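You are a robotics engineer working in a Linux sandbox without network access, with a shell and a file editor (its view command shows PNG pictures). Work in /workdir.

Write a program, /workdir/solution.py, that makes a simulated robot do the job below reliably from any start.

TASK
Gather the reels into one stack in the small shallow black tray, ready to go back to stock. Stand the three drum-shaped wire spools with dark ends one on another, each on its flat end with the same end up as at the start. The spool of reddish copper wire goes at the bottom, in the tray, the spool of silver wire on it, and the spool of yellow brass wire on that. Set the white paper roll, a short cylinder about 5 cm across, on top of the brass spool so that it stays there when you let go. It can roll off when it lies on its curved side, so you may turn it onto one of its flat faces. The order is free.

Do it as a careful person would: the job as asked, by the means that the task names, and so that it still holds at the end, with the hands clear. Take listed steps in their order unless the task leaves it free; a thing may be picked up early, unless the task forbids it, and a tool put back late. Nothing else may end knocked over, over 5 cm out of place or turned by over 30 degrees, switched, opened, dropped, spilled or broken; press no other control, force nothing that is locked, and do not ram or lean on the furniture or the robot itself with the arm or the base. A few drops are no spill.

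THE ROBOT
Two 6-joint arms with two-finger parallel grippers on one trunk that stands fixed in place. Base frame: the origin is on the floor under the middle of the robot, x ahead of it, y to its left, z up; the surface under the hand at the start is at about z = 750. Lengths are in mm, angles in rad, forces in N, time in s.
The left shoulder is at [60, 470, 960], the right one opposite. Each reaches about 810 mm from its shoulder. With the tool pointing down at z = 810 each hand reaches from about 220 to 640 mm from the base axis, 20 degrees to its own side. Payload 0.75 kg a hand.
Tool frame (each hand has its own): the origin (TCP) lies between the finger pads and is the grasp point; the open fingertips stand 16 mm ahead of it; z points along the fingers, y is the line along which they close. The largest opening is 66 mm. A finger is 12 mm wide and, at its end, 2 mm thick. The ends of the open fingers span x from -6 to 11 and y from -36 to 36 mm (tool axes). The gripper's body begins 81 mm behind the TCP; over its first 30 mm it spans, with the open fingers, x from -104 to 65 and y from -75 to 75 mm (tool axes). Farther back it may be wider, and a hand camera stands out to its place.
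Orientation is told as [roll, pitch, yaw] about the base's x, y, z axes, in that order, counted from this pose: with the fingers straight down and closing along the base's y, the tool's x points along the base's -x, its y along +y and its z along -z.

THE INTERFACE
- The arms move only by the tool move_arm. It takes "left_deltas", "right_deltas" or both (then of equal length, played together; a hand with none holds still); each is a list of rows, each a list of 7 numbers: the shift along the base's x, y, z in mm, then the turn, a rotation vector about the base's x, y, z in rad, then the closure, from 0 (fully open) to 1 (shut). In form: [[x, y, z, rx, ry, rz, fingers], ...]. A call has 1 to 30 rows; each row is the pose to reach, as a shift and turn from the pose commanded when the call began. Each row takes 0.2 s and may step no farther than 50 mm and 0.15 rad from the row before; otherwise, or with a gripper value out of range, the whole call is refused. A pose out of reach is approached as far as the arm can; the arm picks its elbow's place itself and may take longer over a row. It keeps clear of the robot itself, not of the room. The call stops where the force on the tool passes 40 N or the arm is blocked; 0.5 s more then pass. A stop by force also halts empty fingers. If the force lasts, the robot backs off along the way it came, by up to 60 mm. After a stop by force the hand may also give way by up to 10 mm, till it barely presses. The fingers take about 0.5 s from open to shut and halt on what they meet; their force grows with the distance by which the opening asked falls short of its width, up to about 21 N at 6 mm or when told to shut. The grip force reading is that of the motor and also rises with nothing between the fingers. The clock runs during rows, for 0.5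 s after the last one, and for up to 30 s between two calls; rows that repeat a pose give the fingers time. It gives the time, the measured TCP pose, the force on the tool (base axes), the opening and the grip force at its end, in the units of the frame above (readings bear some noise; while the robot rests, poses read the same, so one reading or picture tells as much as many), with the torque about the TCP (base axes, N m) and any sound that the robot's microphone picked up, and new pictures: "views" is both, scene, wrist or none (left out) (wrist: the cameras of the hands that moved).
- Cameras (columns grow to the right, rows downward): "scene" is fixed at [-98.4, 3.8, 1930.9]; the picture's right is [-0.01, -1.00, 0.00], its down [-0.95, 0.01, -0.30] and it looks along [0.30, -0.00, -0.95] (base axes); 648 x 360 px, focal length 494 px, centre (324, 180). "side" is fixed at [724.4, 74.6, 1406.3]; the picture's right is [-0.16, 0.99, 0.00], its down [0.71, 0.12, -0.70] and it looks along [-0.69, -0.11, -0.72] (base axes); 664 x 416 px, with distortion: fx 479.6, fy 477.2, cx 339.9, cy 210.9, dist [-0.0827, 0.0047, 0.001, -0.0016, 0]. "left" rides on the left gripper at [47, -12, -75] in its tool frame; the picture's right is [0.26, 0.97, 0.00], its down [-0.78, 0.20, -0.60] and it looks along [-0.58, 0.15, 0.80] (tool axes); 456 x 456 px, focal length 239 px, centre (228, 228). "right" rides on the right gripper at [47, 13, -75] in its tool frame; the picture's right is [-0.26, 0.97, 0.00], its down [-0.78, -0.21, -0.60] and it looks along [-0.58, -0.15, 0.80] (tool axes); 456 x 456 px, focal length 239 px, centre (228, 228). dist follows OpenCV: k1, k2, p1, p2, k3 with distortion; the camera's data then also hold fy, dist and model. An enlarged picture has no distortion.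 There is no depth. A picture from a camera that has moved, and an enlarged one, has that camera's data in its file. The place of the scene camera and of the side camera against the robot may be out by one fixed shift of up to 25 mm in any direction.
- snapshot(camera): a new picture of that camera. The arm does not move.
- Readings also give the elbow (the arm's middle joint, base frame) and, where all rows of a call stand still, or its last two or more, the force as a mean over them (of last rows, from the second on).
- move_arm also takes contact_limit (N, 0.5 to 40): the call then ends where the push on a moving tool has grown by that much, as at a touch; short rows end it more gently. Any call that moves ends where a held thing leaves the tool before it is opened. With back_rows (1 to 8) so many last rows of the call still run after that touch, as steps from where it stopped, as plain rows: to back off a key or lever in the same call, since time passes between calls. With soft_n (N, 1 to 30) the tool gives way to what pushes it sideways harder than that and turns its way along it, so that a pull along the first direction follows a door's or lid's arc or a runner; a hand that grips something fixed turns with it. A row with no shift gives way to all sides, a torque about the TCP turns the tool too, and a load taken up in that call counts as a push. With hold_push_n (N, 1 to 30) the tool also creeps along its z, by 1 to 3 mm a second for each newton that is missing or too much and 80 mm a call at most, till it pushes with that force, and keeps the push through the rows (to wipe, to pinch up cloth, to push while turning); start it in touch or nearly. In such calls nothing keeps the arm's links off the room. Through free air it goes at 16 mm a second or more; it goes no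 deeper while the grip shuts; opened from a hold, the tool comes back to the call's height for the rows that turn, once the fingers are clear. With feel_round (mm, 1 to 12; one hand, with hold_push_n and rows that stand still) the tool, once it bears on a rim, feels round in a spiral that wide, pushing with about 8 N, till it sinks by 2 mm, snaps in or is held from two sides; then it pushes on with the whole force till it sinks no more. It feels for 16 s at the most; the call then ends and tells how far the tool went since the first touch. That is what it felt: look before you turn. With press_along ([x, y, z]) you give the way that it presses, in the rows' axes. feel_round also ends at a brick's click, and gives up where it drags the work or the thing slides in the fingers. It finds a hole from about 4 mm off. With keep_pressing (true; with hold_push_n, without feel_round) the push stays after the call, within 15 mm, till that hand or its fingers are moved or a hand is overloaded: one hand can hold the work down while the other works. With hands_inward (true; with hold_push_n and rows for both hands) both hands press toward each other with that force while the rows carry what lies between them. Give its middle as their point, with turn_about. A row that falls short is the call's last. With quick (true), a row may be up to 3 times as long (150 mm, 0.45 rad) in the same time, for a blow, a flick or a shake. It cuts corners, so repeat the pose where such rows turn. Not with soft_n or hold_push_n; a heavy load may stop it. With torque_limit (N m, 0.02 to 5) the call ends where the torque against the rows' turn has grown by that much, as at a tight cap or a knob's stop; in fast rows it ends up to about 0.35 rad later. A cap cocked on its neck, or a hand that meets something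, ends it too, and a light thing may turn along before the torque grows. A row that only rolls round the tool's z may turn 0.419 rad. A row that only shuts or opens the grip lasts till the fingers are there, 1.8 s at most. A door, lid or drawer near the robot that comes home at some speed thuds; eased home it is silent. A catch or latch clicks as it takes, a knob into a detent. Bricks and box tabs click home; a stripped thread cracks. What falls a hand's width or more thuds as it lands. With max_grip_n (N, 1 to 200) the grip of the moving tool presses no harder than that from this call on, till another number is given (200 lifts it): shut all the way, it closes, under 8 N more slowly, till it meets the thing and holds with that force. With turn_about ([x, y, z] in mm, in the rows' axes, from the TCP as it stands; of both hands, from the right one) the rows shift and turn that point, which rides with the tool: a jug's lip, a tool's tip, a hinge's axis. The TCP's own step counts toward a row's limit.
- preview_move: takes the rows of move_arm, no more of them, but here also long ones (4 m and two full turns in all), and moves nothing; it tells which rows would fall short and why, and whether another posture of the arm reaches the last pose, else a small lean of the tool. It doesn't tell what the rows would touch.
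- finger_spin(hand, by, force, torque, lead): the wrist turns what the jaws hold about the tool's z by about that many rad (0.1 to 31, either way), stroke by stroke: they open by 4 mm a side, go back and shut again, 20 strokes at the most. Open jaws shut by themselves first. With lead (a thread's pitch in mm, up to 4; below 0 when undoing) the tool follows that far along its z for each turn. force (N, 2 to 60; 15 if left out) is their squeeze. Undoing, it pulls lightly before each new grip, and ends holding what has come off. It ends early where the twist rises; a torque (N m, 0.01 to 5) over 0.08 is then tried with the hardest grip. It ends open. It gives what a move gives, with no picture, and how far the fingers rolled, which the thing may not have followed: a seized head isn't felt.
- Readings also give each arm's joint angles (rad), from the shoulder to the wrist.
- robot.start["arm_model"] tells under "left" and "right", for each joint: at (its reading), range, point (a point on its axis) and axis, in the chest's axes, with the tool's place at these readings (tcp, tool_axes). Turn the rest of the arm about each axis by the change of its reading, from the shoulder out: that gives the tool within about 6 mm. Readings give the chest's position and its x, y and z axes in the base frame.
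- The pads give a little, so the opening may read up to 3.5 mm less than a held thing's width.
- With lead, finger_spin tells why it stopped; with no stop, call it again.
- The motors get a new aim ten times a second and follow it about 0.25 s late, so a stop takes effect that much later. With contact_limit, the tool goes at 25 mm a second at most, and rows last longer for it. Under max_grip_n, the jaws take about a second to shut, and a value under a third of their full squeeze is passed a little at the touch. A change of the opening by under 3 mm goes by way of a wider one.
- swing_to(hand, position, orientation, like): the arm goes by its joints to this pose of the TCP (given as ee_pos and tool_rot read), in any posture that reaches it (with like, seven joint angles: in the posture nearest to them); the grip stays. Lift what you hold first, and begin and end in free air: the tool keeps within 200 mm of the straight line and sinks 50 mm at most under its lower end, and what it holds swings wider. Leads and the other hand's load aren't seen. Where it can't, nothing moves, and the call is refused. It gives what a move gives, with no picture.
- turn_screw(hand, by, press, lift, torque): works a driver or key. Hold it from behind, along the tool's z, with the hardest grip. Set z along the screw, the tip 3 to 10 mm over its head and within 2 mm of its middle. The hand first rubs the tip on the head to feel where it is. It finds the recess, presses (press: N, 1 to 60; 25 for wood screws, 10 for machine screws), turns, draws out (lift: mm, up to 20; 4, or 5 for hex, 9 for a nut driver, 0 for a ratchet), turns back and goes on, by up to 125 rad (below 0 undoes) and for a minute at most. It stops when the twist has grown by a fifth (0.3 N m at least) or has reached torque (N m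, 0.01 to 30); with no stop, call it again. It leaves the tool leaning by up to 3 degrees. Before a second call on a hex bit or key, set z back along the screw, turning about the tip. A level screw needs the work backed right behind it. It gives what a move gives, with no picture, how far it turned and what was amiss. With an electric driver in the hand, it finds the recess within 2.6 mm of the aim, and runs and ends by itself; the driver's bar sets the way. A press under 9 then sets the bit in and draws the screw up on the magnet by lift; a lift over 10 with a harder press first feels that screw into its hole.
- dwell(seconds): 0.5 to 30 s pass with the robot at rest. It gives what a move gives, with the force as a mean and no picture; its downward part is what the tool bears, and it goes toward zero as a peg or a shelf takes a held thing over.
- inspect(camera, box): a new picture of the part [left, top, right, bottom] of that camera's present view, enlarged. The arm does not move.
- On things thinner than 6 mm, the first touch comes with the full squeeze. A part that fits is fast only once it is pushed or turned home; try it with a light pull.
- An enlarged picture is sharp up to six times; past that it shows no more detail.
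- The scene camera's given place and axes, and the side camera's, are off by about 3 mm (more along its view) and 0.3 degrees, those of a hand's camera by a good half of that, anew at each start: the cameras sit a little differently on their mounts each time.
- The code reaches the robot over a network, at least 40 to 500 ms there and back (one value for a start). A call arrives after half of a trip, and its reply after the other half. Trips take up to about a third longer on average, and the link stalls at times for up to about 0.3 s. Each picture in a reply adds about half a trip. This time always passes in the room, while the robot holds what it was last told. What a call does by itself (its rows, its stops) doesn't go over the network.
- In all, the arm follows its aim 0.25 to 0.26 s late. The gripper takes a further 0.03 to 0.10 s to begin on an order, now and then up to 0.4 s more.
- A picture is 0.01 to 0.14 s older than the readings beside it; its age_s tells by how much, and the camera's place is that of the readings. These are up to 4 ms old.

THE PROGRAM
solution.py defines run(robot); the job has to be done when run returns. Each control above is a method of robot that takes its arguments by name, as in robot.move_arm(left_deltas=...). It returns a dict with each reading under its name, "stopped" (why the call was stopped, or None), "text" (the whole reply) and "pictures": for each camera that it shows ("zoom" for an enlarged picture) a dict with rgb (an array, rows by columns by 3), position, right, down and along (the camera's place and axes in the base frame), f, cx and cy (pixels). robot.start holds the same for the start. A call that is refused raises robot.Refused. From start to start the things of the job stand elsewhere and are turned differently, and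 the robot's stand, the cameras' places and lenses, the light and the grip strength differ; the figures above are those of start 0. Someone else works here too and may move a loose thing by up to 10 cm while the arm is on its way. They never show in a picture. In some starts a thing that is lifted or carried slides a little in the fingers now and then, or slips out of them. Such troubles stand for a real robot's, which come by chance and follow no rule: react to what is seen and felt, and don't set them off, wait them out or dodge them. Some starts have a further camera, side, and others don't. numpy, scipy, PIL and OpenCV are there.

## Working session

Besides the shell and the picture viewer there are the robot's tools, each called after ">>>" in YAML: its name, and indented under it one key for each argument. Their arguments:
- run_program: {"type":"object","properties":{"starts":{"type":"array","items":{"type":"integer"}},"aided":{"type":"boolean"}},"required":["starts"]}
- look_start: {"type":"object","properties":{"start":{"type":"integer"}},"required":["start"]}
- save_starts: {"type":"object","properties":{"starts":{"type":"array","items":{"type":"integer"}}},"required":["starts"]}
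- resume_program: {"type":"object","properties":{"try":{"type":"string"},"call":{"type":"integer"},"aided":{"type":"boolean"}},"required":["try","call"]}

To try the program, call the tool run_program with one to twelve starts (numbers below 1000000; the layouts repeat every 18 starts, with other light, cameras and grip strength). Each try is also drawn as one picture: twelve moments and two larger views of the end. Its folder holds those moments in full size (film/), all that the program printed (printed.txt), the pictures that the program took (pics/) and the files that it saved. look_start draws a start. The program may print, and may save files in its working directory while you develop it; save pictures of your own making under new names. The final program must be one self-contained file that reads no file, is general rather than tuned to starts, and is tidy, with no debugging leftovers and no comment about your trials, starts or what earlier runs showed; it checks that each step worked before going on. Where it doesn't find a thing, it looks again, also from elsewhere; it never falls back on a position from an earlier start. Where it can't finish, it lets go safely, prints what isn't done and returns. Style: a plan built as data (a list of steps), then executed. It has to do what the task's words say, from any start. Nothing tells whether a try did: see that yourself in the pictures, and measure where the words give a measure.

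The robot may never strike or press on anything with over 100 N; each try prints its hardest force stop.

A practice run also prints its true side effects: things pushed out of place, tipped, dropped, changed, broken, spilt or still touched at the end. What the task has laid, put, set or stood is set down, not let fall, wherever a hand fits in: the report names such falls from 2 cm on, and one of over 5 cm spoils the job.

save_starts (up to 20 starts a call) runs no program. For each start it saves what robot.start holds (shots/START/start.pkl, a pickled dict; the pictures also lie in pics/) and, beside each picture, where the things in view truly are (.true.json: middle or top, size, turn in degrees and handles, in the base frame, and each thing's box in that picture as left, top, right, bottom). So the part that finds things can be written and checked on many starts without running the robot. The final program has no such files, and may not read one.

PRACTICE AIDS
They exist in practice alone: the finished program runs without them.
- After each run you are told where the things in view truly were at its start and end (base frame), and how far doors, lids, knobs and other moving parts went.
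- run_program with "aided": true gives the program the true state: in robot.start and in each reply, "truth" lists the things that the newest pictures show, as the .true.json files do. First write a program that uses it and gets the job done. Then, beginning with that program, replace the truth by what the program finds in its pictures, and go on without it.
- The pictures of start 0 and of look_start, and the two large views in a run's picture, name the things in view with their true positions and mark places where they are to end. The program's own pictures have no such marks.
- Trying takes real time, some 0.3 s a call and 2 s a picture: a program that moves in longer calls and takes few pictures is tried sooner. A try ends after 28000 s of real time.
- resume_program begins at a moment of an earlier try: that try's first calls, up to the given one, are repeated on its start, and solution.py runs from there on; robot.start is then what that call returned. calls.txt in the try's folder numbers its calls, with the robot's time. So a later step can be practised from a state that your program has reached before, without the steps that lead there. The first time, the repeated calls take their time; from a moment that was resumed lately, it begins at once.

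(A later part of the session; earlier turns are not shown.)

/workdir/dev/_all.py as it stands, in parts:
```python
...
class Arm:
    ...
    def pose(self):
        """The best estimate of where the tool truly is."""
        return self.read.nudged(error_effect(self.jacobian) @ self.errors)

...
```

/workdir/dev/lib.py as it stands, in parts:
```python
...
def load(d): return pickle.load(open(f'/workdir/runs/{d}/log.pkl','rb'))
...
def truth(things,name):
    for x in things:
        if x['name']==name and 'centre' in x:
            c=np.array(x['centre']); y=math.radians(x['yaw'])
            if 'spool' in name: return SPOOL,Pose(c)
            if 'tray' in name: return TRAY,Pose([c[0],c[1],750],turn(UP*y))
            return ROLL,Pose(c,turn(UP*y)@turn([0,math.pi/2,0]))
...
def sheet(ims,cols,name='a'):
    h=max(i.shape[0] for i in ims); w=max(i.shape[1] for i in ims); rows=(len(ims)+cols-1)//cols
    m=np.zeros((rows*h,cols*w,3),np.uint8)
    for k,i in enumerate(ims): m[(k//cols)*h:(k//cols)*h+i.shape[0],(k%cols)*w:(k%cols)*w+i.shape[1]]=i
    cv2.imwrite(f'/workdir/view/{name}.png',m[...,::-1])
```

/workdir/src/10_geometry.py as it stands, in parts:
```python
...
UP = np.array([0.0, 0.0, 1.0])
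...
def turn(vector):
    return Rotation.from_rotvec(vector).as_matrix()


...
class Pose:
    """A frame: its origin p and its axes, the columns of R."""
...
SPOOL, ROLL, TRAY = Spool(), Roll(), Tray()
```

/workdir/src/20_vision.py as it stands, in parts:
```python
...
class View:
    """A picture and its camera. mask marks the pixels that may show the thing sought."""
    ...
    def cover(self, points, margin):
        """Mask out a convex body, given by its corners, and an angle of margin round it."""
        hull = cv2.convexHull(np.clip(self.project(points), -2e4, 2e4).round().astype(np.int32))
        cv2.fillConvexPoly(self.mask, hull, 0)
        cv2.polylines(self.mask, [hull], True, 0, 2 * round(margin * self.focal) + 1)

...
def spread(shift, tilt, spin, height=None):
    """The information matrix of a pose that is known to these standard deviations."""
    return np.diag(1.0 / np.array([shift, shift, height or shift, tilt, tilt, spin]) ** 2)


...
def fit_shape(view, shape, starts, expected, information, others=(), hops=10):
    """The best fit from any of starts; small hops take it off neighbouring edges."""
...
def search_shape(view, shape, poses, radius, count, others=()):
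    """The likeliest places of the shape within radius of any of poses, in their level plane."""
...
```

>>> run_program:
  starts: [18,19,20,21,22,23,24,25,26]
  aided: true

```text
start 18: the program ran to its end; ended at 36 s after 24 calls; force stops 0; side effects: none; picture: runs/005_start18/film.png
truly, at the start (base frame, mm): copper wire spool middle [294.0, 57.0, 763.0], turned 128.0 degrees; black tray top [396.0, -20.0, 754.0], turned -89.0 degrees; silver wire spool middle [242.0, -50.0, 763.0], turned -133.0 degrees; brass wire spool middle [357.0, 169.0, 763.0], turned 148.0 degrees; tag roll middle [336.0, -179.0, 775.0], turned -161.0 degrees; black tray middle [396.0, -20.0, 758.0], turned -89.0 degrees; bench scale tare button middle [499.0, -145.0, 769.0], slid to -0.0 (shut 0.0, open 2.0); coin middle [472.0, 38.0, 751.0], turned -90.0 degrees; coin middle [498.0, 15.0, 751.0], turned -20.0 degrees; bench scale middle [585.0, -90.0, 759.0], turned -90.0 degrees; malachite wrapped pendant middle [470.0, 265.0, 754.0], turned -90.0 degrees; coin middle [526.0, 42.0, 751.0], turned 50.0 degrees; cash box key middle [491.0, -359.0, 796.0], turned to 0.0 degrees (shut 0.0, open 90.0); lid of the cash box middle [562.0, -355.0, 828.0], turned to -0.0 degrees (shut 0.0, open 100.0); box lid middle [545.0, 315.0, 797.0], turned -90.0 degrees; rubber stamp middle [585.0, 55.0, 789.0], turned 0.0 degrees
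truly, at the end (base frame, mm): copper wire spool middle [294.0, 57.0, 763.0], turned 128.0 degrees; black tray top [396.0, -20.0, 754.0], turned -89.0 degrees; silver wire spool middle [242.0, -50.0, 763.0], turned -133.0 degrees; brass wire spool middle [357.0, 169.0, 763.0], turned 148.0 degrees; tag roll middle [336.0, -179.0, 775.0], turned -161.0 degrees; cash box key middle [491.0, -359.0, 796.0], turned to 0.0 degrees (shut 0.0, open 90.0); rose quartz wrapped pendant middle [470.0, 380.0, 754.0], turned -90.0 degrees; garnet wrapped pendant middle [476.0, 409.0, 754.0], turned -90.0 degrees; lid of the cash box middle [562.0, -355.0, 828.0], turned to -0.0 degrees (shut 0.0, open 100.0); water jug middle [560.0, 465.0, 822.0], turned 110.0 degrees; malachite wrapped pendant middle [470.0, 265.0, 754.0], turned -90.0 degrees; box lid middle [545.0, 315.0, 797.0], turned -90.0 degrees; gift box middle [545.0, 315.0, 773.0], turned -90.0 degrees; cash box middle [558.0, -355.0, 777.0], turned -90.0 degrees; bench scale tare button middle [499.0, -145.0, 769.0], slid to -0.0 (shut 0.0, open 2.0)
truly, parts that move: bench scale tare button slides from 0 (shut) to 2 (open) mm: -0 at the start, -0 to -0 on the way, -0 at the end; cash box key turns from 0 (shut) to 90 (open) degrees: 0 at the start, 0 to 0 on the way, 0 at the end; lid of the cash box turns from 0 (shut) to 100 (open) degrees: -0 at the start, -0 to -0 on the way, -0 at the end

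start 19: the program ran to its end; ended at 38 s after 24 calls; force stops 0; side effects: none; picture: runs/005_start19/film.png
truly, at the start (base frame, mm): copper wire spool middle [220.0, -8.0, 763.0], turned 102.0 degrees; black tray top [393.0, -23.0, 754.0], turned -93.0 degrees; silver wire spool middle [279.0, -104.0, 763.0], turned 35.0 degrees; brass wire spool middle [317.0, 156.0, 763.0], turned -117.0 degrees; tag roll middle [306.0, -332.0, 775.0], turned 130.0 degrees; black tray middle [393.0, -23.0, 758.0], turned -93.0 degrees; malachite wrapped pendant middle [470.0, 215.0, 754.0], turned -90.0 degrees; bench scale tare button middle [499.0, -195.0, 769.0], slid to -0.0 (shut 0.0, open 2.0); coin middle [472.0, -12.0, 751.0], turned -90.0 degrees; box lid middle [545.0, 265.0, 797.0], turned -90.0 degrees; coin middle [498.0, -35.0, 751.0], turned -20.0 degrees; coin middle [526.0, -8.0, 751.0], turned 50.0 degrees; gift box middle [545.0, 265.0, 773.0], turned -90.0 degrees; rubber stamp middle [585.0, 5.0, 789.0], turned 0.0 degrees; rose quartz wrapped pendant middle [470.0, 330.0, 754.0], turned -90.0 degrees; order card middle [605.0, 115.0, 751.0], turned -90.0 degrees
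truly, at the end (base frame, mm): copper wire spool middle [220.0, -8.0, 763.0], turned 102.0 degrees; black tray top [393.0, -23.0, 754.0], turned -93.0 degrees; silver wire spool middle [279.0, -104.0, 763.0], turned 35.0 degrees; brass wire spool middle [317.0, 156.0, 763.0], turned -117.0 degrees; tag roll middle [306.0, -332.0, 775.0], turned 130.0 degrees; cash box key middle [491.0, -409.0, 796.0], turned to 0.0 degrees (shut 0.0, open 90.0); garnet wrapped pendant middle [476.0, 359.0, 754.0], turned -90.0 degrees; rose quartz wrapped pendant middle [470.0, 330.0, 754.0], turned -90.0 degrees; turquoise wrapped pendant middle [472.0, 477.0, 754.0], turned -90.0 degrees; lid of the cash box middle [562.0, -405.0, 828.0], turned to -0.0 degrees (shut 0.0, open 100.0); water jug middle [560.0, 415.0, 822.0], turned 110.0 degrees; jewellery brush middle [490.0, 560.0, 767.0], turned -90.0 degrees; box lid middle [545.0, 265.0, 797.0], turned -90.0 degrees; cash box middle [558.0, -405.0, 777.0], turned -90.0 degrees; malachite wrapped pendant middle [470.0, 215.0, 754.0], turned -90.0 degrees; gift box middle [545.0, 265.0, 773.0], turned -90.0 degrees
truly, parts that move: bench scale tare button slides from 0 (shut) to 2 (open) mm: -0 at the start, -0 to -0 on the way, -0 at the end; cash box key turns from 0 (shut) to 90 (open) degrees: 0 at the start, 0 to 0 on the way, 0 at the end; lid of the cash box turns from 0 (shut) to 100 (open) degrees: -0 at the start, -0 to -0 on the way, -0 at the end

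start 20: the program ran to its end; ended at 34 s after 24 calls; force stops 0; side effects: none; picture: runs/005_start20/film.png
truly, at the start (base frame, mm): copper wire spool middle [252.0, 67.0, 763.0], turned -48.0 degrees; black tray top [385.0, 30.0, 754.0], turned 86.0 degrees; silver wire spool middle [273.0, -104.0, 763.0], turned 119.0 degrees; brass wire spool middle [335.0, 239.0, 763.0], turned -56.0 degrees; tag roll middle [376.0, -126.0, 775.0], turned 91.0 degrees; malachite wrapped pendant middle [470.0, 265.0, 754.0], turned -90.0 degrees; box lid middle [545.0, 315.0, 797.0], turned -90.0 degrees; black tray middle [385.0, 30.0, 758.0], turned 86.0 degrees; bench scale tare button middle [499.0, -145.0, 769.0], slid to -0.0 (shut 0.0, open 2.0); gift box middle [545.0, 315.0, 773.0], turned -90.0 degrees; rose quartz wrapped pendant middle [470.0, 380.0, 754.0], turned -90.0 degrees; coin middle [472.0, 38.0, 751.0], turned -90.0 degrees; garnet wrapped pendant middle [476.0, 409.0, 754.0], turned -90.0 degrees; coin middle [498.0, 15.0, 751.0], turned -20.0 degrees; coin middle [526.0, 42.0, 751.0], turned 50.0 degrees; order card middle [605.0, 165.0, 751.0], turned -90.0 degrees
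truly, at the end (base frame, mm): copper wire spool middle [252.0, 67.0, 763.0], turned -48.0 degrees; black tray top [385.0, 30.0, 754.0], turned 86.0 degrees; silver wire spool middle [273.0, -104.0, 763.0], turned 119.0 degrees; brass wire spool middle [335.0, 239.0, 763.0], turned -56.0 degrees; tag roll middle [376.0, -126.0, 775.0], turned 91.0 degrees; cash box key middle [491.0, -359.0, 796.0], turned to 0.0 degrees (shut 0.0, open 90.0); rose quartz wrapped pendant middle [470.0, 380.0, 754.0], turned -90.0 degrees; garnet wrapped pendant middle [476.0, 409.0, 754.0], turned -90.0 degrees; lid of the cash box middle [562.0, -355.0, 828.0], turned to -0.0 degrees (shut 0.0, open 100.0); water jug middle [560.0, 465.0, 822.0], turned 110.0 degrees; malachite wrapped pendant middle [470.0, 265.0, 754.0], turned -90.0 degrees; box lid middle [545.0, 315.0, 797.0], turned -90.0 degrees; gift box middle [545.0, 315.0, 773.0], turned -90.0 degrees; cash box middle [558.0, -355.0, 777.0], turned -90.0 degrees; bench scale tare button middle [499.0, -145.0, 769.0], slid to -0.0 (shut 0.0, open 2.0); metal polish tin middle [578.0, 615.0, 761.0], turned -90.0 degrees
truly, parts that move: bench scale tare button slides from 0 (shut) to 2 (open) mm: -0 at the start, -0 to -0 on the way, -0 at the end; cash box key turns from 0 (shut) to 90 (open) degrees: 0 at the start, 0 to 0 on the way, 0 at the end; lid of the cash box turns from 0 (shut) to 100 (open) degrees: -0 at the start, -0 to -0 on the way, -0 at the end

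start 21: the program ran to its end; ended at 56 s after 26 calls; force stops 0; side effects: none; picture: runs/005_start21/film.png
truly, at the start (base frame, mm): copper wire spool middle [245.0, 130.0, 763.0], turned 153.0 degrees; black tray top [388.0, -59.0, 754.0], turned 102.0 degrees; silver wire spool middle [218.0, -99.0, 763.0], turned 102.0 degrees; brass wire spool middle [371.0, 215.0, 763.0], turned -155.0 degrees; tag roll middle [287.0, -323.0, 775.0], turned 22.0 degrees; black tray middle [388.0, -59.0, 758.0], turned 102.0 degrees; bench scale tare button middle [499.0, -145.0, 769.0], slid to -0.0 (shut 0.0, open 2.0); coin middle [472.0, 38.0, 751.0], turned -90.0 degrees; malachite wrapped pendant middle [470.0, 265.0, 754.0], turned -90.0 degrees; coin middle [498.0, 15.0, 751.0], turned -20.0 degrees; coin middle [526.0, 42.0, 751.0], turned 50.0 degrees; rubber stamp middle [585.0, 55.0, 789.0], turned 0.0 degrees; box lid middle [545.0, 315.0, 797.0], turned -90.0 degrees; lid of the cash box middle [562.0, -355.0, 828.0], turned to -0.0 degrees (shut 0.0, open 100.0); bench scale middle [585.0, -90.0, 759.0], turned -90.0 degrees; gift box middle [545.0, 315.0, 773.0], turned -90.0 degrees
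truly, at the end (base frame, mm): copper wire spool middle [245.0, 130.0, 763.0], turned 153.0 degrees; black tray top [388.0, -59.0, 754.0], turned 102.0 degrees; silver wire spool middle [218.0, -99.0, 763.0], turned 102.0 degrees; brass wire spool middle [371.0, 215.0, 763.0], turned -155.0 degrees; tag roll middle [287.0, -323.0, 775.0], turned 22.0 degrees; cash box key middle [491.0, -359.0, 796.0], turned to 0.0 degrees (shut 0.0, open 90.0); rose quartz wrapped pendant middle [470.0, 380.0, 754.0], turned -90.0 degrees; garnet wrapped pendant middle [476.0, 409.0, 754.0], turned -90.0 degrees; lid of the cash box middle [562.0, -355.0, 828.0], turned to -0.0 degrees (shut 0.0, open 100.0); water jug middle [560.0, 465.0, 822.0], turned 110.0 degrees; malachite wrapped pendant middle [470.0, 265.0, 754.0], turned -90.0 degrees; box lid middle [545.0, 315.0, 797.0], turned -90.0 degrees; gift box middle [545.0, 315.0, 773.0], turned -90.0 degrees; cash box middle [558.0, -355.0, 777.0], turned -90.0 degrees; bench scale tare button middle [499.0, -145.0, 769.0], slid to -0.0 (shut 0.0, open 2.0); black tray middle [388.0, -59.0, 758.0], turned 102.0 degrees
truly, parts that move: bench scale tare button slides from 0 (shut) to 2 (open) mm: -0 at the start, -0 to -0 on the way, -0 at the end; lid of the cash box turns from 0 (shut) to 100 (open) degrees: -0 at the start, -0 to -0 on the way, -0 at the end; cash box key turns from 0 (shut) to 90 (open) degrees: 0 at the start, 0 to 0 on the way, 0 at the end

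start 22: the program ran to its end; ended at 38 s after 24 calls; force stops 0; side effects: none; picture: runs/005_start22/film.png
truly, at the start (base frame, mm): copper wire spool middle [387.0, 120.0, 763.0], turned 129.0 degrees; black tray top [505.0, 59.0, 754.0], turned 87.0 degrees; silver wire spool middle [343.0, -59.0, 763.0], turned 73.0 degrees; brass wire spool middle [433.0, 285.0, 763.0], turned 52.0 degrees; tag roll middle [475.0, -215.0, 775.0], turned -41.0 degrees; coin middle [572.0, 138.0, 751.0], turned -90.0 degrees; malachite wrapped pendant middle [570.0, 365.0, 754.0], turned -90.0 degrees; black tray middle [505.0, 59.0, 758.0], turned 87.0 degrees; coin middle [598.0, 115.0, 751.0], turned -20.0 degrees; coin middle [626.0, 142.0, 751.0], turned 50.0 degrees; box lid middle [645.0, 415.0, 797.0], turned -90.0 degrees; rubber stamp middle [685.0, 155.0, 789.0], turned 0.0 degrees; bench scale tare button middle [599.0, -45.0, 769.0], slid to -0.0 (shut 0.0, open 2.0); gift box middle [645.0, 415.0, 773.0], turned -90.0 degrees; order card middle [705.0, 265.0, 751.0], turned -90.0 degrees; rose quartz wrapped pendant middle [570.0, 480.0, 754.0], turned -90.0 degrees
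truly, at the end (base frame, mm): copper wire spool middle [387.0, 120.0, 763.0], turned 129.0 degrees; black tray top [505.0, 59.0, 754.0], turned 87.0 degrees; silver wire spool middle [343.0, -59.0, 763.0], turned 73.0 degrees; brass wire spool middle [433.0, 285.0, 763.0], turned 52.0 degrees; tag roll middle [475.0, -215.0, 775.0], turned -41.0 degrees; malachite wrapped pendant middle [570.0, 365.0, 754.0], turned -90.0 degrees; rose quartz wrapped pendant middle [570.0, 480.0, 754.0], turned -90.0 degrees; cash box key middle [591.0, -259.0, 796.0], turned to 0.0 degrees (shut 0.0, open 90.0); garnet wrapped pendant middle [576.0, 509.0, 754.0], turned -90.0 degrees; box lid middle [645.0, 415.0, 797.0], turned -90.0 degrees; gift box middle [645.0, 415.0, 773.0], turned -90.0 degrees; lid of the cash box middle [662.0, -255.0, 828.0], turned to -0.0 degrees (shut 0.0, open 100.0); turquoise wrapped pendant middle [572.0, 627.0, 754.0], turned -90.0 degrees; water jug middle [660.0, 565.0, 822.0], turned 110.0 degrees
truly, parts that move: bench scale tare button slides from 0 (shut) to 2 (open) mm: -0 at the start, -0 to -0 on the way, -0 at the end; cash box key turns from 0 (shut) to 90 (open) degrees: 0 at the start, 0 to 0 on the way, 0 at the end; lid of the cash box turns from 0 (shut) to 100 (open) degrees: -0 at the start, -0 to -0 on the way, -0 at the end; turntable switch turns from -12 (shut) to 12 (open) degrees: -12 at the start, -12 to -12 on the way, -12 at the end

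start 23: the program ran to its end; ended at 35 s after 24 calls; force stops 0; side effects: none; picture: runs/005_start23/film.png
truly, at the start (base frame, mm): copper wire spool middle [337.0, -15.0, 763.0], turned -55.0 degrees; black tray top [454.0, -120.0, 754.0], turned 92.0 degrees; silver wire spool middle [313.0, -156.0, 763.0], turned 63.0 degrees; brass wire spool middle [372.0, 96.0, 763.0], turned 24.0 degrees; tag roll middle [455.0, -296.0, 775.0], turned -69.0 degrees; coin middle [522.0, -12.0, 751.0], turned -90.0 degrees; black tray middle [454.0, -120.0, 758.0], turned 92.0 degrees; malachite wrapped pendant middle [520.0, 215.0, 754.0], turned -90.0 degrees; bench scale tare button middle [549.0, -195.0, 769.0], slid to -0.0 (shut 0.0, open 2.0); coin middle [548.0, -35.0, 751.0], turned -20.0 degrees; coin middle [576.0, -8.0, 751.0], turned 50.0 degrees; rubber stamp middle [635.0, 5.0, 789.0], turned 0.0 degrees; box lid middle [595.0, 265.0, 797.0], turned -90.0 degrees; cash box key middle [541.0, -409.0, 796.0], turned to 0.0 degrees (shut 0.0, open 90.0); gift box middle [595.0, 265.0, 773.0], turned -90.0 degrees; order card middle [655.0, 115.0, 751.0], turned -90.0 degrees
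truly, at the end (base frame, mm): copper wire spool middle [337.0, -15.0, 763.0], turned -55.0 degrees; black tray top [454.0, -120.0, 754.0], turned 92.0 degrees; silver wire spool middle [313.0, -156.0, 763.0], turned 63.0 degrees; brass wire spool middle [372.0, 96.0, 763.0], turned 24.0 degrees; tag roll middle [455.0, -296.0, 775.0], turned -69.0 degrees; cash box key middle [541.0, -409.0, 796.0], turned to 0.0 degrees (shut 0.0, open 90.0); garnet wrapped pendant middle [526.0, 359.0, 754.0], turned -90.0 degrees; rose quartz wrapped pendant middle [520.0, 330.0, 754.0], turned -90.0 degrees; turquoise wrapped pendant middle [522.0, 477.0, 754.0], turned -90.0 degrees; lid of the cash box middle [612.0, -405.0, 828.0], turned to -0.0 degrees (shut 0.0, open 100.0); water jug middle [610.0, 415.0, 822.0], turned 110.0 degrees; jewellery brush middle [540.0, 560.0, 767.0], turned -90.0 degrees; malachite wrapped pendant middle [520.0, 215.0, 754.0], turned -90.0 degrees; box lid middle [595.0, 265.0, 797.0], turned -90.0 degrees; cash box middle [608.0, -405.0, 777.0], turned -90.0 degrees; bench scale tare button middle [549.0, -195.0, 769.0], slid to -0.0 (shut 0.0, open 2.0)
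truly, parts that move: bench scale tare button slides from 0 (shut) to 2 (open) mm: -0 at the start, -0 to -0 on the way, -0 at the end; cash box key turns from 0 (shut) to 90 (open) degrees: 0 at the start, 0 to 0 on the way, 0 at the end; lid of the cash box turns from 0 (shut) to 100 (open) degrees: -0 at the start, -0 to -0 on the way, -0 at the end

start 24: the program ran to its end; ended at 42 s after 24 calls; force stops 0; side effects: none; picture: runs/005_start24/film.png
truly, at the start (base frame, mm): copper wire spool middle [306.0, 214.0, 763.0], turned 35.0 degrees; black tray top [425.0, 24.0, 754.0], turned 152.0 degrees; silver wire spool middle [285.0, -37.0, 763.0], turned -174.0 degrees; brass wire spool middle [406.0, 237.0, 763.0], turned 163.0 degrees; tag roll middle [473.0, -113.0, 775.0], turned -107.0 degrees; box lid middle [595.0, 365.0, 797.0], turned -90.0 degrees; malachite wrapped pendant middle [520.0, 315.0, 754.0], turned -90.0 degrees; black tray middle [425.0, 24.0, 758.0], turned 152.0 degrees; gift box middle [595.0, 365.0, 773.0], turned -90.0 degrees; rose quartz wrapped pendant middle [520.0, 430.0, 754.0], turned -90.0 degrees; garnet wrapped pendant middle [526.0, 459.0, 754.0], turned -90.0 degrees; bench scale tare button middle [549.0, -95.0, 769.0], slid to -0.0 (shut 0.0, open 2.0); water jug middle [610.0, 515.0, 822.0], turned 110.0 degrees; coin middle [522.0, 88.0, 751.0], turned -90.0 degrees; order card middle [655.0, 215.0, 751.0], turned -90.0 degrees; coin middle [548.0, 65.0, 751.0], turned -20.0 degrees
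truly, at the end (base frame, mm): copper wire spool middle [306.0, 214.0, 763.0], turned 35.0 degrees; black tray top [425.0, 24.0, 754.0], turned 152.0 degrees; silver wire spool middle [285.0, -37.0, 763.0], turned -174.0 degrees; brass wire spool middle [406.0, 237.0, 763.0], turned 163.0 degrees; tag roll middle [473.0, -113.0, 775.0], turned -107.0 degrees; cash box key middle [541.0, -309.0, 796.0], turned to 0.0 degrees (shut 0.0, open 90.0); rose quartz wrapped pendant middle [520.0, 430.0, 754.0], turned -90.0 degrees; garnet wrapped pendant middle [526.0, 459.0, 754.0], turned -90.0 degrees; malachite wrapped pendant middle [520.0, 315.0, 754.0], turned -90.0 degrees; box lid middle [595.0, 365.0, 797.0], turned -90.0 degrees; lid of the cash box middle [612.0, -305.0, 828.0], turned to -0.0 degrees (shut 0.0, open 100.0); water jug middle [610.0, 515.0, 822.0], turned 110.0 degrees; gift box middle [595.0, 365.0, 773.0], turned -90.0 degrees; cash box middle [608.0, -305.0, 777.0], turned -90.0 degrees; jewellery brush middle [540.0, 660.0, 767.0], turned -90.0 degrees
truly, parts that move: bench scale tare button slides from 0 (shut) to 2 (open) mm: -0 at the start, -0 to -0 on the way, -0 at the end; cash box key turns from 0 (shut) to 90 (open) degrees: 0 at the start, 0 to 0 on the way, 0 at the end; lid of the cash box turns from 0 (shut) to 100 (open) degrees: -0 at the start, -0 to -0 on the way, -0 at the end

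start 25: the program ran to its end; ended at 56 s after 27 calls; force stops 0; side effects: none; picture: runs/005_start25/film.png
truly, at the start (base frame, mm): copper wire spool middle [248.0, 127.0, 763.0], turned -31.0 degrees; black tray top [376.0, 86.0, 754.0], turned 115.0 degrees; silver wire spool middle [227.0, -81.0, 763.0], turned 53.0 degrees; brass wire spool middle [357.0, 235.0, 763.0], turned -158.0 degrees; tag roll middle [424.0, -48.0, 775.0], turned -122.0 degrees; bench scale tare button middle [499.0, -95.0, 769.0], slid to -0.0 (shut 0.0, open 2.0); black tray middle [376.0, 86.0, 758.0], turned 115.0 degrees; coin middle [472.0, 88.0, 751.0], turned -90.0 degrees; coin middle [498.0, 65.0, 751.0], turned -20.0 degrees; bench scale middle [585.0, -40.0, 759.0], turned -90.0 degrees; coin middle [526.0, 92.0, 751.0], turned 50.0 degrees; cash box key middle [491.0, -309.0, 796.0], turned to 0.0 degrees (shut 0.0, open 90.0); malachite wrapped pendant middle [470.0, 315.0, 754.0], turned -90.0 degrees; rubber stamp middle [585.0, 105.0, 789.0], turned 0.0 degrees; box lid middle [545.0, 365.0, 797.0], turned -90.0 degrees; lid of the cash box middle [562.0, -305.0, 828.0], turned to -0.0 degrees (shut 0.0, open 100.0)
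truly, at the end (base frame, mm): copper wire spool middle [248.0, 127.0, 763.0], turned -31.0 degrees; black tray top [376.0, 86.0, 754.0], turned 115.0 degrees; silver wire spool middle [227.0, -81.0, 763.0], turned 53.0 degrees; brass wire spool middle [357.0, 235.0, 763.0], turned -158.0 degrees; tag roll middle [424.0, -48.0, 775.0], turned -122.0 degrees; cash box key middle [491.0, -309.0, 796.0], turned to 0.0 degrees (shut 0.0, open 90.0); rose quartz wrapped pendant middle [470.0, 430.0, 754.0], turned -90.0 degrees; garnet wrapped pendant middle [476.0, 459.0, 754.0], turned -90.0 degrees; malachite wrapped pendant middle [470.0, 315.0, 754.0], turned -90.0 degrees; box lid middle [545.0, 365.0, 797.0], turned -90.0 degrees; lid of the cash box middle [562.0, -305.0, 828.0], turned to -0.0 degrees (shut 0.0, open 100.0); water jug middle [560.0, 515.0, 822.0], turned 110.0 degrees; gift box middle [545.0, 365.0, 773.0], turned -90.0 degrees; turquoise wrapped pendant middle [472.0, 578.0, 754.0], turned -90.0 degrees; cash box middle [558.0, -305.0, 777.0], turned -90.0 degrees; jewellery brush middle [490.0, 660.0, 767.0], turned -90.0 degrees
truly, parts that move: bench scale tare button slides from 0 (shut) to 2 (open) mm: -0 at the start, -0 to -0 on the way, -0 at the end; cash box key turns from 0 (shut) to 90 (open) degrees: 0 at the start, 0 to 0 on the way, 0 at the end; lid of the cash box turns from 0 (shut) to 100 (open) degrees: -0 at the start, -0 to -0 on the way, -0 at the end

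start 26: the program ran to its end; ended at 59 s after 27 calls; force stops 0; side effects: none; picture: runs/005_start26/film.png
truly, at the start (base frame, mm): copper wire spool middle [252.0, 92.0, 763.0], turned -125.0 degrees; black tray top [378.0, -16.0, 754.0], turned -107.0 degrees; silver wire spool middle [241.0, -140.0, 763.0], turned 63.0 degrees; brass wire spool middle [340.0, 110.0, 763.0], turned -90.0 degrees; tag roll middle [386.0, -252.0, 775.0], turned -173.0 degrees; bench scale tare button middle [499.0, -195.0, 769.0], slid to -0.0 (shut 0.0, open 2.0); malachite wrapped pendant middle [470.0, 215.0, 754.0], turned -90.0 degrees; box lid middle [545.0, 265.0, 797.0], turned -90.0 degrees; black tray middle [378.0, -16.0, 758.0], turned -107.0 degrees; coin middle [498.0, -35.0, 751.0], turned -20.0 degrees; gift box middle [545.0, 265.0, 773.0], turned -90.0 degrees; coin middle [472.0, -12.0, 751.0], turned -90.0 degrees; bench scale middle [585.0, -140.0, 759.0], turned -90.0 degrees; rose quartz wrapped pendant middle [470.0, 330.0, 754.0], turned -90.0 degrees; cash box key middle [491.0, -409.0, 796.0], turned to 0.0 degrees (shut 0.0, open 90.0); coin middle [526.0, -8.0, 751.0], turned 50.0 degrees
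truly, at the end (base frame, mm): copper wire spool middle [252.0, 92.0, 763.0], turned -125.0 degrees; black tray top [378.0, -16.0, 754.0], turned -107.0 degrees; silver wire spool middle [241.0, -140.0, 763.0], turned 63.0 degrees; brass wire spool middle [340.0, 110.0, 763.0], turned -90.0 degrees; tag roll middle [386.0, -252.0, 775.0], turned -173.0 degrees; cash box key middle [491.0, -409.0, 796.0], turned to 0.0 degrees (shut 0.0, open 90.0); lid of the cash box middle [562.0, -405.0, 828.0], turned to -0.0 degrees (shut 0.0, open 100.0); garnet wrapped pendant middle [476.0, 359.0, 754.0], turned -90.0 degrees; rose quartz wrapped pendant middle [470.0, 330.0, 754.0], turned -90.0 degrees; turquoise wrapped pendant middle [472.0, 477.0, 754.0], turned -90.0 degrees; water jug middle [560.0, 415.0, 822.0], turned 110.0 degrees; jewellery brush middle [490.0, 560.0, 767.0], turned -90.0 degrees; cash box middle [558.0, -405.0, 777.0], turned -90.0 degrees; box lid middle [545.0, 265.0, 797.0], turned -90.0 degrees; malachite wrapped pendant middle [470.0, 215.0, 754.0], turned -90.0 degrees; bench scale tare button middle [499.0, -195.0, 769.0], slid to -0.0 (shut 0.0, open 2.0)
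truly, parts that move: bench scale tare button slides from 0 (shut) to 2 (open) mm: -0 at the start, -0 to -0 on the way, -0 at the end; cash box key turns from 0 (shut) to 90 (open) degrees: 0 at the start, 0 to 0 on the way, 0 at the end; lid of the cash box turns from 0 (shut) to 100 (open) degrees: -0 at the start, -0 to -0 on the way, -0 at the end
```

```bash
cd /workdir; for s in 18 19 21 25; do cat runs/005_start$s/out.txt; done; grep -h mount runs/005*/out.txt | awk '{printf "%.2f ", $2}'; cat > dev/an20.py <<'E'
from lib import *
ims=[]
for s in range(18,27):
    D=pickle.load(open(f'/workdir/runs/005_start{s}/data.pkl','rb'))
    ims.append(cv2.resize(np.asarray(D['scene']['rgb']),(540,300)))
sheet(ims,3)
E
cd dev; python3 an20.py
```

```text
brass wire spool left True None [266. 262. 893.] twist 0.0 [-3.2  2.7  4.6]
  mount 0.963203696742796 [-3.45 -0.1  -1.57]
copper wire spool left True None [230. 170. 893.] twist 0.0 [-0.8  0.5  0.3]
black tray left True None [323.  87. 893.] twist 0.0 [-3.7 -0.9 -2.3]
silver wire spool left True None [199.  73. 893.] twist 0.0 [ 2.2 -0.2 -5.3]
tag roll right True None [ 247. -273.  905.] twist -0.0 [-3.7 -1.8  4.2]
  mount 0.9796799448146214 [ 2.77 -1.5  -1.13]
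brass wire spool left True None [235. 257. 893.] twist 0.0 [-1.5  2.7  3.5]
  mount 0.9753266227396752 [ 0.05 -0.82 -2.68]
copper wire spool left True None [230. 122. 893.] twist -0.5 [-1.2 -0.4 -0.4]
black tray left True None [320.  85. 893.] twist 0.0 [-3.3 -0.1 -2.3]
silver wire spool right True None [ 212. -216.  893.] twist 0.0 [ 0.2 -1.9  1.6]
  mount 0.9607438332033327 [1.89 0.51 1.33]
tag roll right True None [ 181. -295.  905.] twist -1.3 [0.7 1.9 4.4]
brass wire spool left True None [270. 297. 893.] twist 0.0 [-1.1  0.6  1.2]
  mount 0.9665449803511572 [ 0.67 -0.56  3.72]
copper wire spool right True None [207.   6. 893.] twist 0.0 [ 0.2 -2.1  1.1]
  mount 0.8822124930387003 [-0.73  0.29  1.41]
black tray left True None [320.  51. 893.] twist 0.0 [-4.  -1.4 -4.6]
silver wire spool left True None [235.  30. 893.] twist -0.5 [ -0.7   2.1 -12. ]
tag roll right True None [ 313. -450.  905.] twist 1.7 [1.8 0.2 3.2]
brass wire spool left True None [255. 316. 893.] twist 0.0 [-3.   2.4  1.4]
  mount 0.973003341868024 [ 2.36 -1.46 -4.04]
copper wire spool right True None [209.   3. 893.] twist 0.0 [-2.7 -2.1 -0.5]
  mount 0.8623596283114127 [2.1  0.52 0.31]
black tray left True None [293. 186. 893.] twist 0.0 [-0.1  1.9 -2.7]
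tag roll right True None [ 339. -146.  905.] twist 0.0 [-1.2 -0.3 -1.1]
silver wire spool left True None [241.  48. 893.] twist -0.5 [-2.4  0.8 -3.3]
0.96 0.98 0.98 0.96 0.98 0.88 0.97 0.88 0.98 0.90 0.98 0.97 0.97 0.97 0.97 0.86 0.93 0.71 0.98 
```

View /workdir/view/a.png

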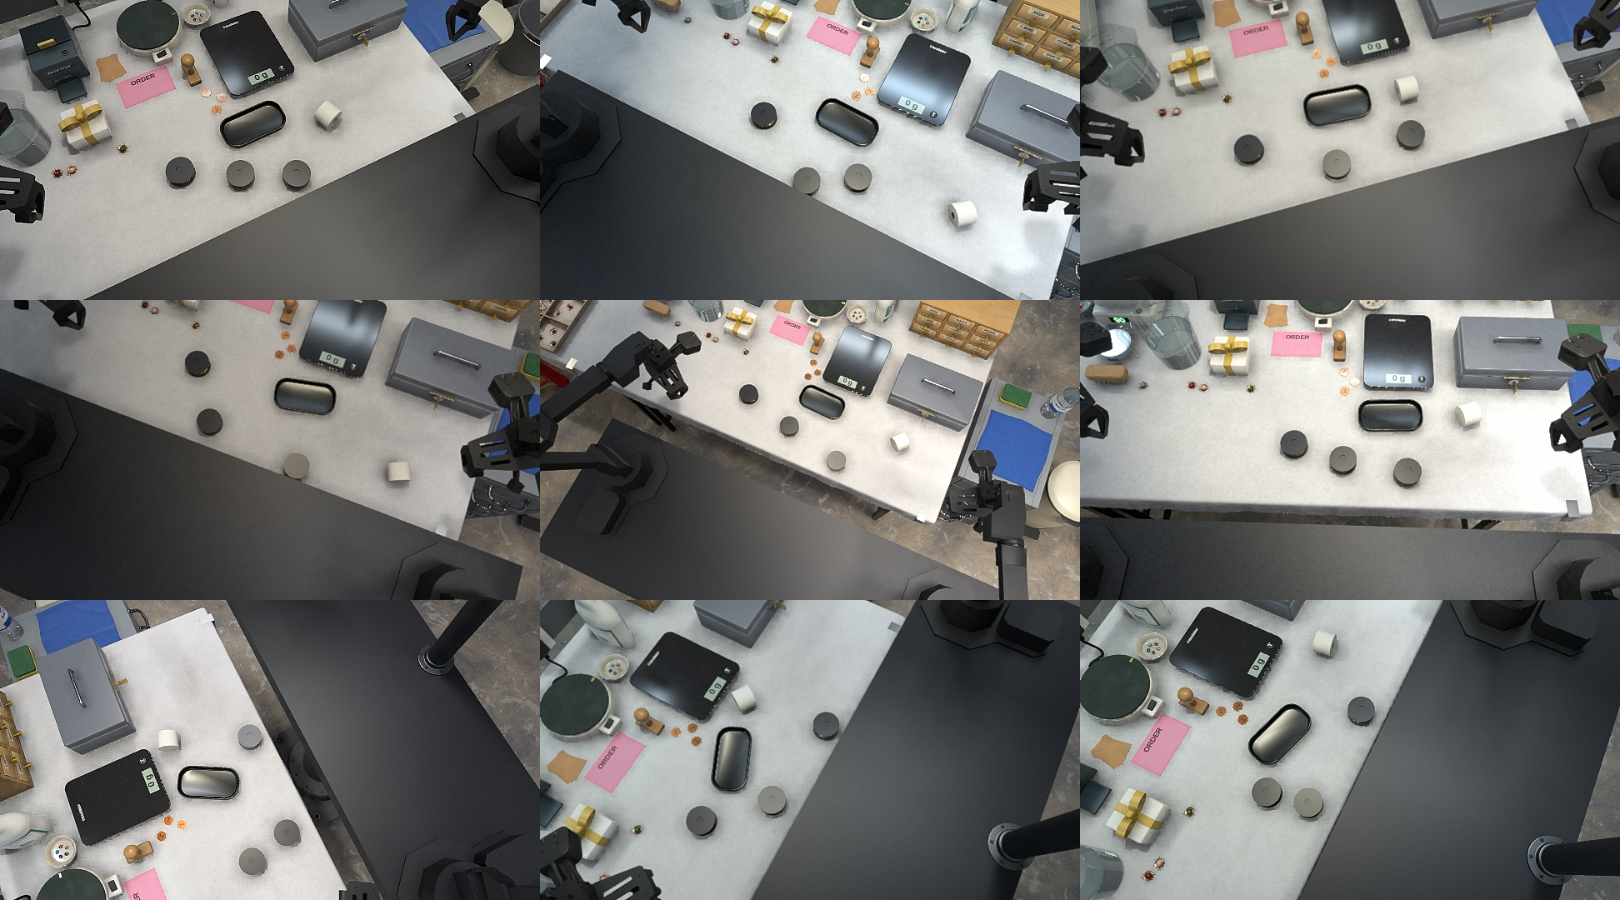

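```bash
cd /workdir; cat > dev/an21.py <<'E'
from lib import *
ims=[]
for s in range(18,27):
    D=pickle.load(open(f'/workdir/runs/005_start{s}/data.pkl','rb'))
    L={l[0]:l for l in D['looks']}
    for n in ['copper wire spool','silver wire spool','brass wire spool','tag roll','black tray']:
        ims.append(cv2.resize(L[n][2],(176,176),interpolation=cv2.INTER_AREA))
ims=[ims[5*(k%9)+k//9] for k in range(45)]
sheet(ims,9)
E
cd dev; python3 an21.py; cat > an22.py <<'E'
from lib import *
LY=lambda y: turn(UP*y)@turn([0,math.pi/2,0])
for s in range(18,27):
    D=pickle.load(open(f'/workdir/runs/005_start{s}/data.pkl','rb')); T=D['truth']
    v=View(D['scene']); v.cover(np.array([[x,y,828.] for x in(-100,182) for y in(-600,600)]),0)
    for shape,names,poses in((SPOOL,['copper wire spool','silver wire spool','brass wire spool'],[Pose([380,0,763])]),(ROLL,['tag roll'],[Pose([380,0,775],LY(y)) for y in np.arange(0,math.pi,.26)]),(TRAY,['black tray'],[Pose([380,0,750],turn(UP*y)) for y in np.arange(0,math.pi,.13)])):
        t=time.time(); c=search_shape(v,shape,poses,450,8); t1=time.time()-t
        fits=[fit_shape(v,shape,[p],p,spread(8,.01,.2,8),hops=2) for p in c]
        line=''
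        for f in fits:
            tr=any(np.linalg.norm((truth(T,n)[1].p-f.pose.p)[:2])<32 for n in names if truth(T,n))
            line+=' %s%.2f/%.1f'%('*' if tr else ' ',f.support,f.seen)
        print(s,type(shape).__name__[:4],'%.1f %.1fs'%(t1,time.time()-t),line)
E
python3 an22.py
```

```text
18 Spoo 1.3 1.4s  *0.77/1.0 *0.79/1.0 *0.71/1.0  0.62/1.0  0.56/1.0  0.47/1.0  0.45/1.0  0.38/1.0
18 Roll 14.4 14.5s   0.45/1.0  0.64/1.0  0.67/1.0 *0.58/1.0  0.55/1.0  0.60/0.8  0.45/1.0  0.70/0.8
18 Tray 17.4 17.5s   0.97/1.0  0.57/0.6  0.39/0.6  0.29/1.0  0.28/1.0  0.49/1.0  0.56/0.5  0.41/1.0
19 Spoo 1.2 1.4s  *0.78/1.0 *0.79/1.0 *0.72/0.9  0.56/1.0  0.39/0.8  0.52/1.0  0.45/1.0  0.46/1.0
19 Roll 12.3 12.4s   0.52/0.5 *0.81/1.0  0.50/1.0  0.61/1.0  0.58/1.0  0.60/0.6  0.65/1.0  0.51/1.0
19 Tray 14.2 14.3s   0.96/1.0  0.33/1.0  0.43/0.7  0.52/0.5  0.56/1.0  0.52/1.0  0.40/1.0  0.34/1.0
20 Spoo 1.3 1.5s  *0.74/1.0 *0.76/1.0 *0.83/1.0  0.42/1.0  0.48/1.0  0.48/1.0  0.44/1.0  0.42/1.0
20 Roll 12.6 12.7s   0.45/0.8 *0.80/1.0  0.58/1.0 *0.56/1.0  0.50/0.7  0.65/1.0  0.91/0.5  0.64/0.6
20 Tray 15.2 15.3s   0.95/1.0  0.52/0.8  0.48/0.7  0.53/0.5  0.50/0.9  0.42/0.6  0.47/1.0  0.54/0.7
21 Spoo 1.1 1.2s  *0.80/1.0 *0.76/1.0  0.43/1.0 *0.80/0.4  0.47/1.0  0.45/1.0  0.46/1.0  0.49/1.0
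21 Roll 10.3 10.4s   0.47/1.0  0.57/0.7 *0.69/1.0  0.70/0.7  0.48/1.0  0.55/1.0  0.55/0.5  0.40/1.0
21 Tray 12.3 12.4s   0.96/1.0  0.43/1.0  0.53/0.6  0.61/0.5  0.47/1.0  0.38/0.8  0.47/0.7  0.51/0.8
22 Spoo 0.6 0.8s  *0.75/1.0 *0.74/1.0 *0.78/1.0  0.34/1.0  0.49/1.0  0.35/1.0  0.35/1.0  0.51/1.0
22 Roll 7.0 7.1s   0.83/1.0  0.46/1.0 *0.81/1.0  0.58/1.0  0.69/1.0  0.58/1.0  0.62/1.0  0.64/1.0
22 Tray 7.2 7.3s   0.95/1.0  0.34/1.0  0.30/1.0  0.46/1.0  0.40/1.0  0.37/1.0  0.60/1.0  0.37/1.0
23 Spoo 1.3 1.4s  *0.75/1.0 *0.80/1.0 *0.74/1.0  0.61/0.6  0.71/0.5  0.48/1.0  0.48/1.0  0.54/1.0
23 Roll 12.9 13.0s   0.48/1.0  0.66/1.0  0.61/1.0  0.76/1.0  0.61/1.3  0.54/1.0  0.59/1.0 *0.78/1.0
23 Tray 15.2 15.3s   0.96/1.0  0.37/1.0  0.32/1.0  0.36/1.0  0.62/0.5  0.64/0.5  0.58/0.6  0.33/1.0
24 Spoo 1.0 1.2s  *0.91/1.0 *0.81/1.0 *0.77/1.0  0.58/1.0  0.54/1.0  0.55/1.0  0.40/1.0  0.49/1.0
24 Roll 10.4 10.5s   0.67/1.0 *0.80/1.0  0.56/1.0  0.58/1.0  0.57/1.0  0.65/0.7  0.46/1.0  0.60/0.7
24 Tray 11.9 12.0s   0.98/1.0  0.55/0.6  0.51/0.6  0.51/0.6  0.51/0.6  0.54/0.6  0.50/0.6  0.58/0.6
25 Spoo 1.1 1.3s  *0.85/1.0 *0.74/1.0 *0.81/1.0  0.57/1.0  0.32/1.0  0.49/1.0  0.50/1.0  0.42/1.0
25 Roll 12.6 12.7s   0.44/1.0 *0.83/1.0  0.56/1.0  0.78/0.4  0.59/1.0  0.54/1.0  0.70/1.0  0.46/1.0
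25 Tray 15.5 15.6s   0.98/1.0  0.49/1.0  0.47/0.6  0.67/0.5  0.27/0.6  0.33/0.7  0.42/1.0  0.63/0.5
26 Spoo 1.6 1.8s  *0.85/1.0 *0.84/1.0 *0.77/1.0  0.58/1.0  0.50/1.0  0.47/0.9  0.34/1.0  0.54/1.0
26 Roll 13.9 14.0s   0.41/1.0 *0.55/1.0  0.62/1.0  0.54/1.0  0.57/1.0  0.59/1.0  0.56/1.0  0.60/0.7
26 Tray 16.8 16.9s   0.97/1.0  0.50/1.0  0.32/0.7  0.64/0.5  0.37/1.0  0.30/0.7  0.27/0.6  0.50/1.0
```

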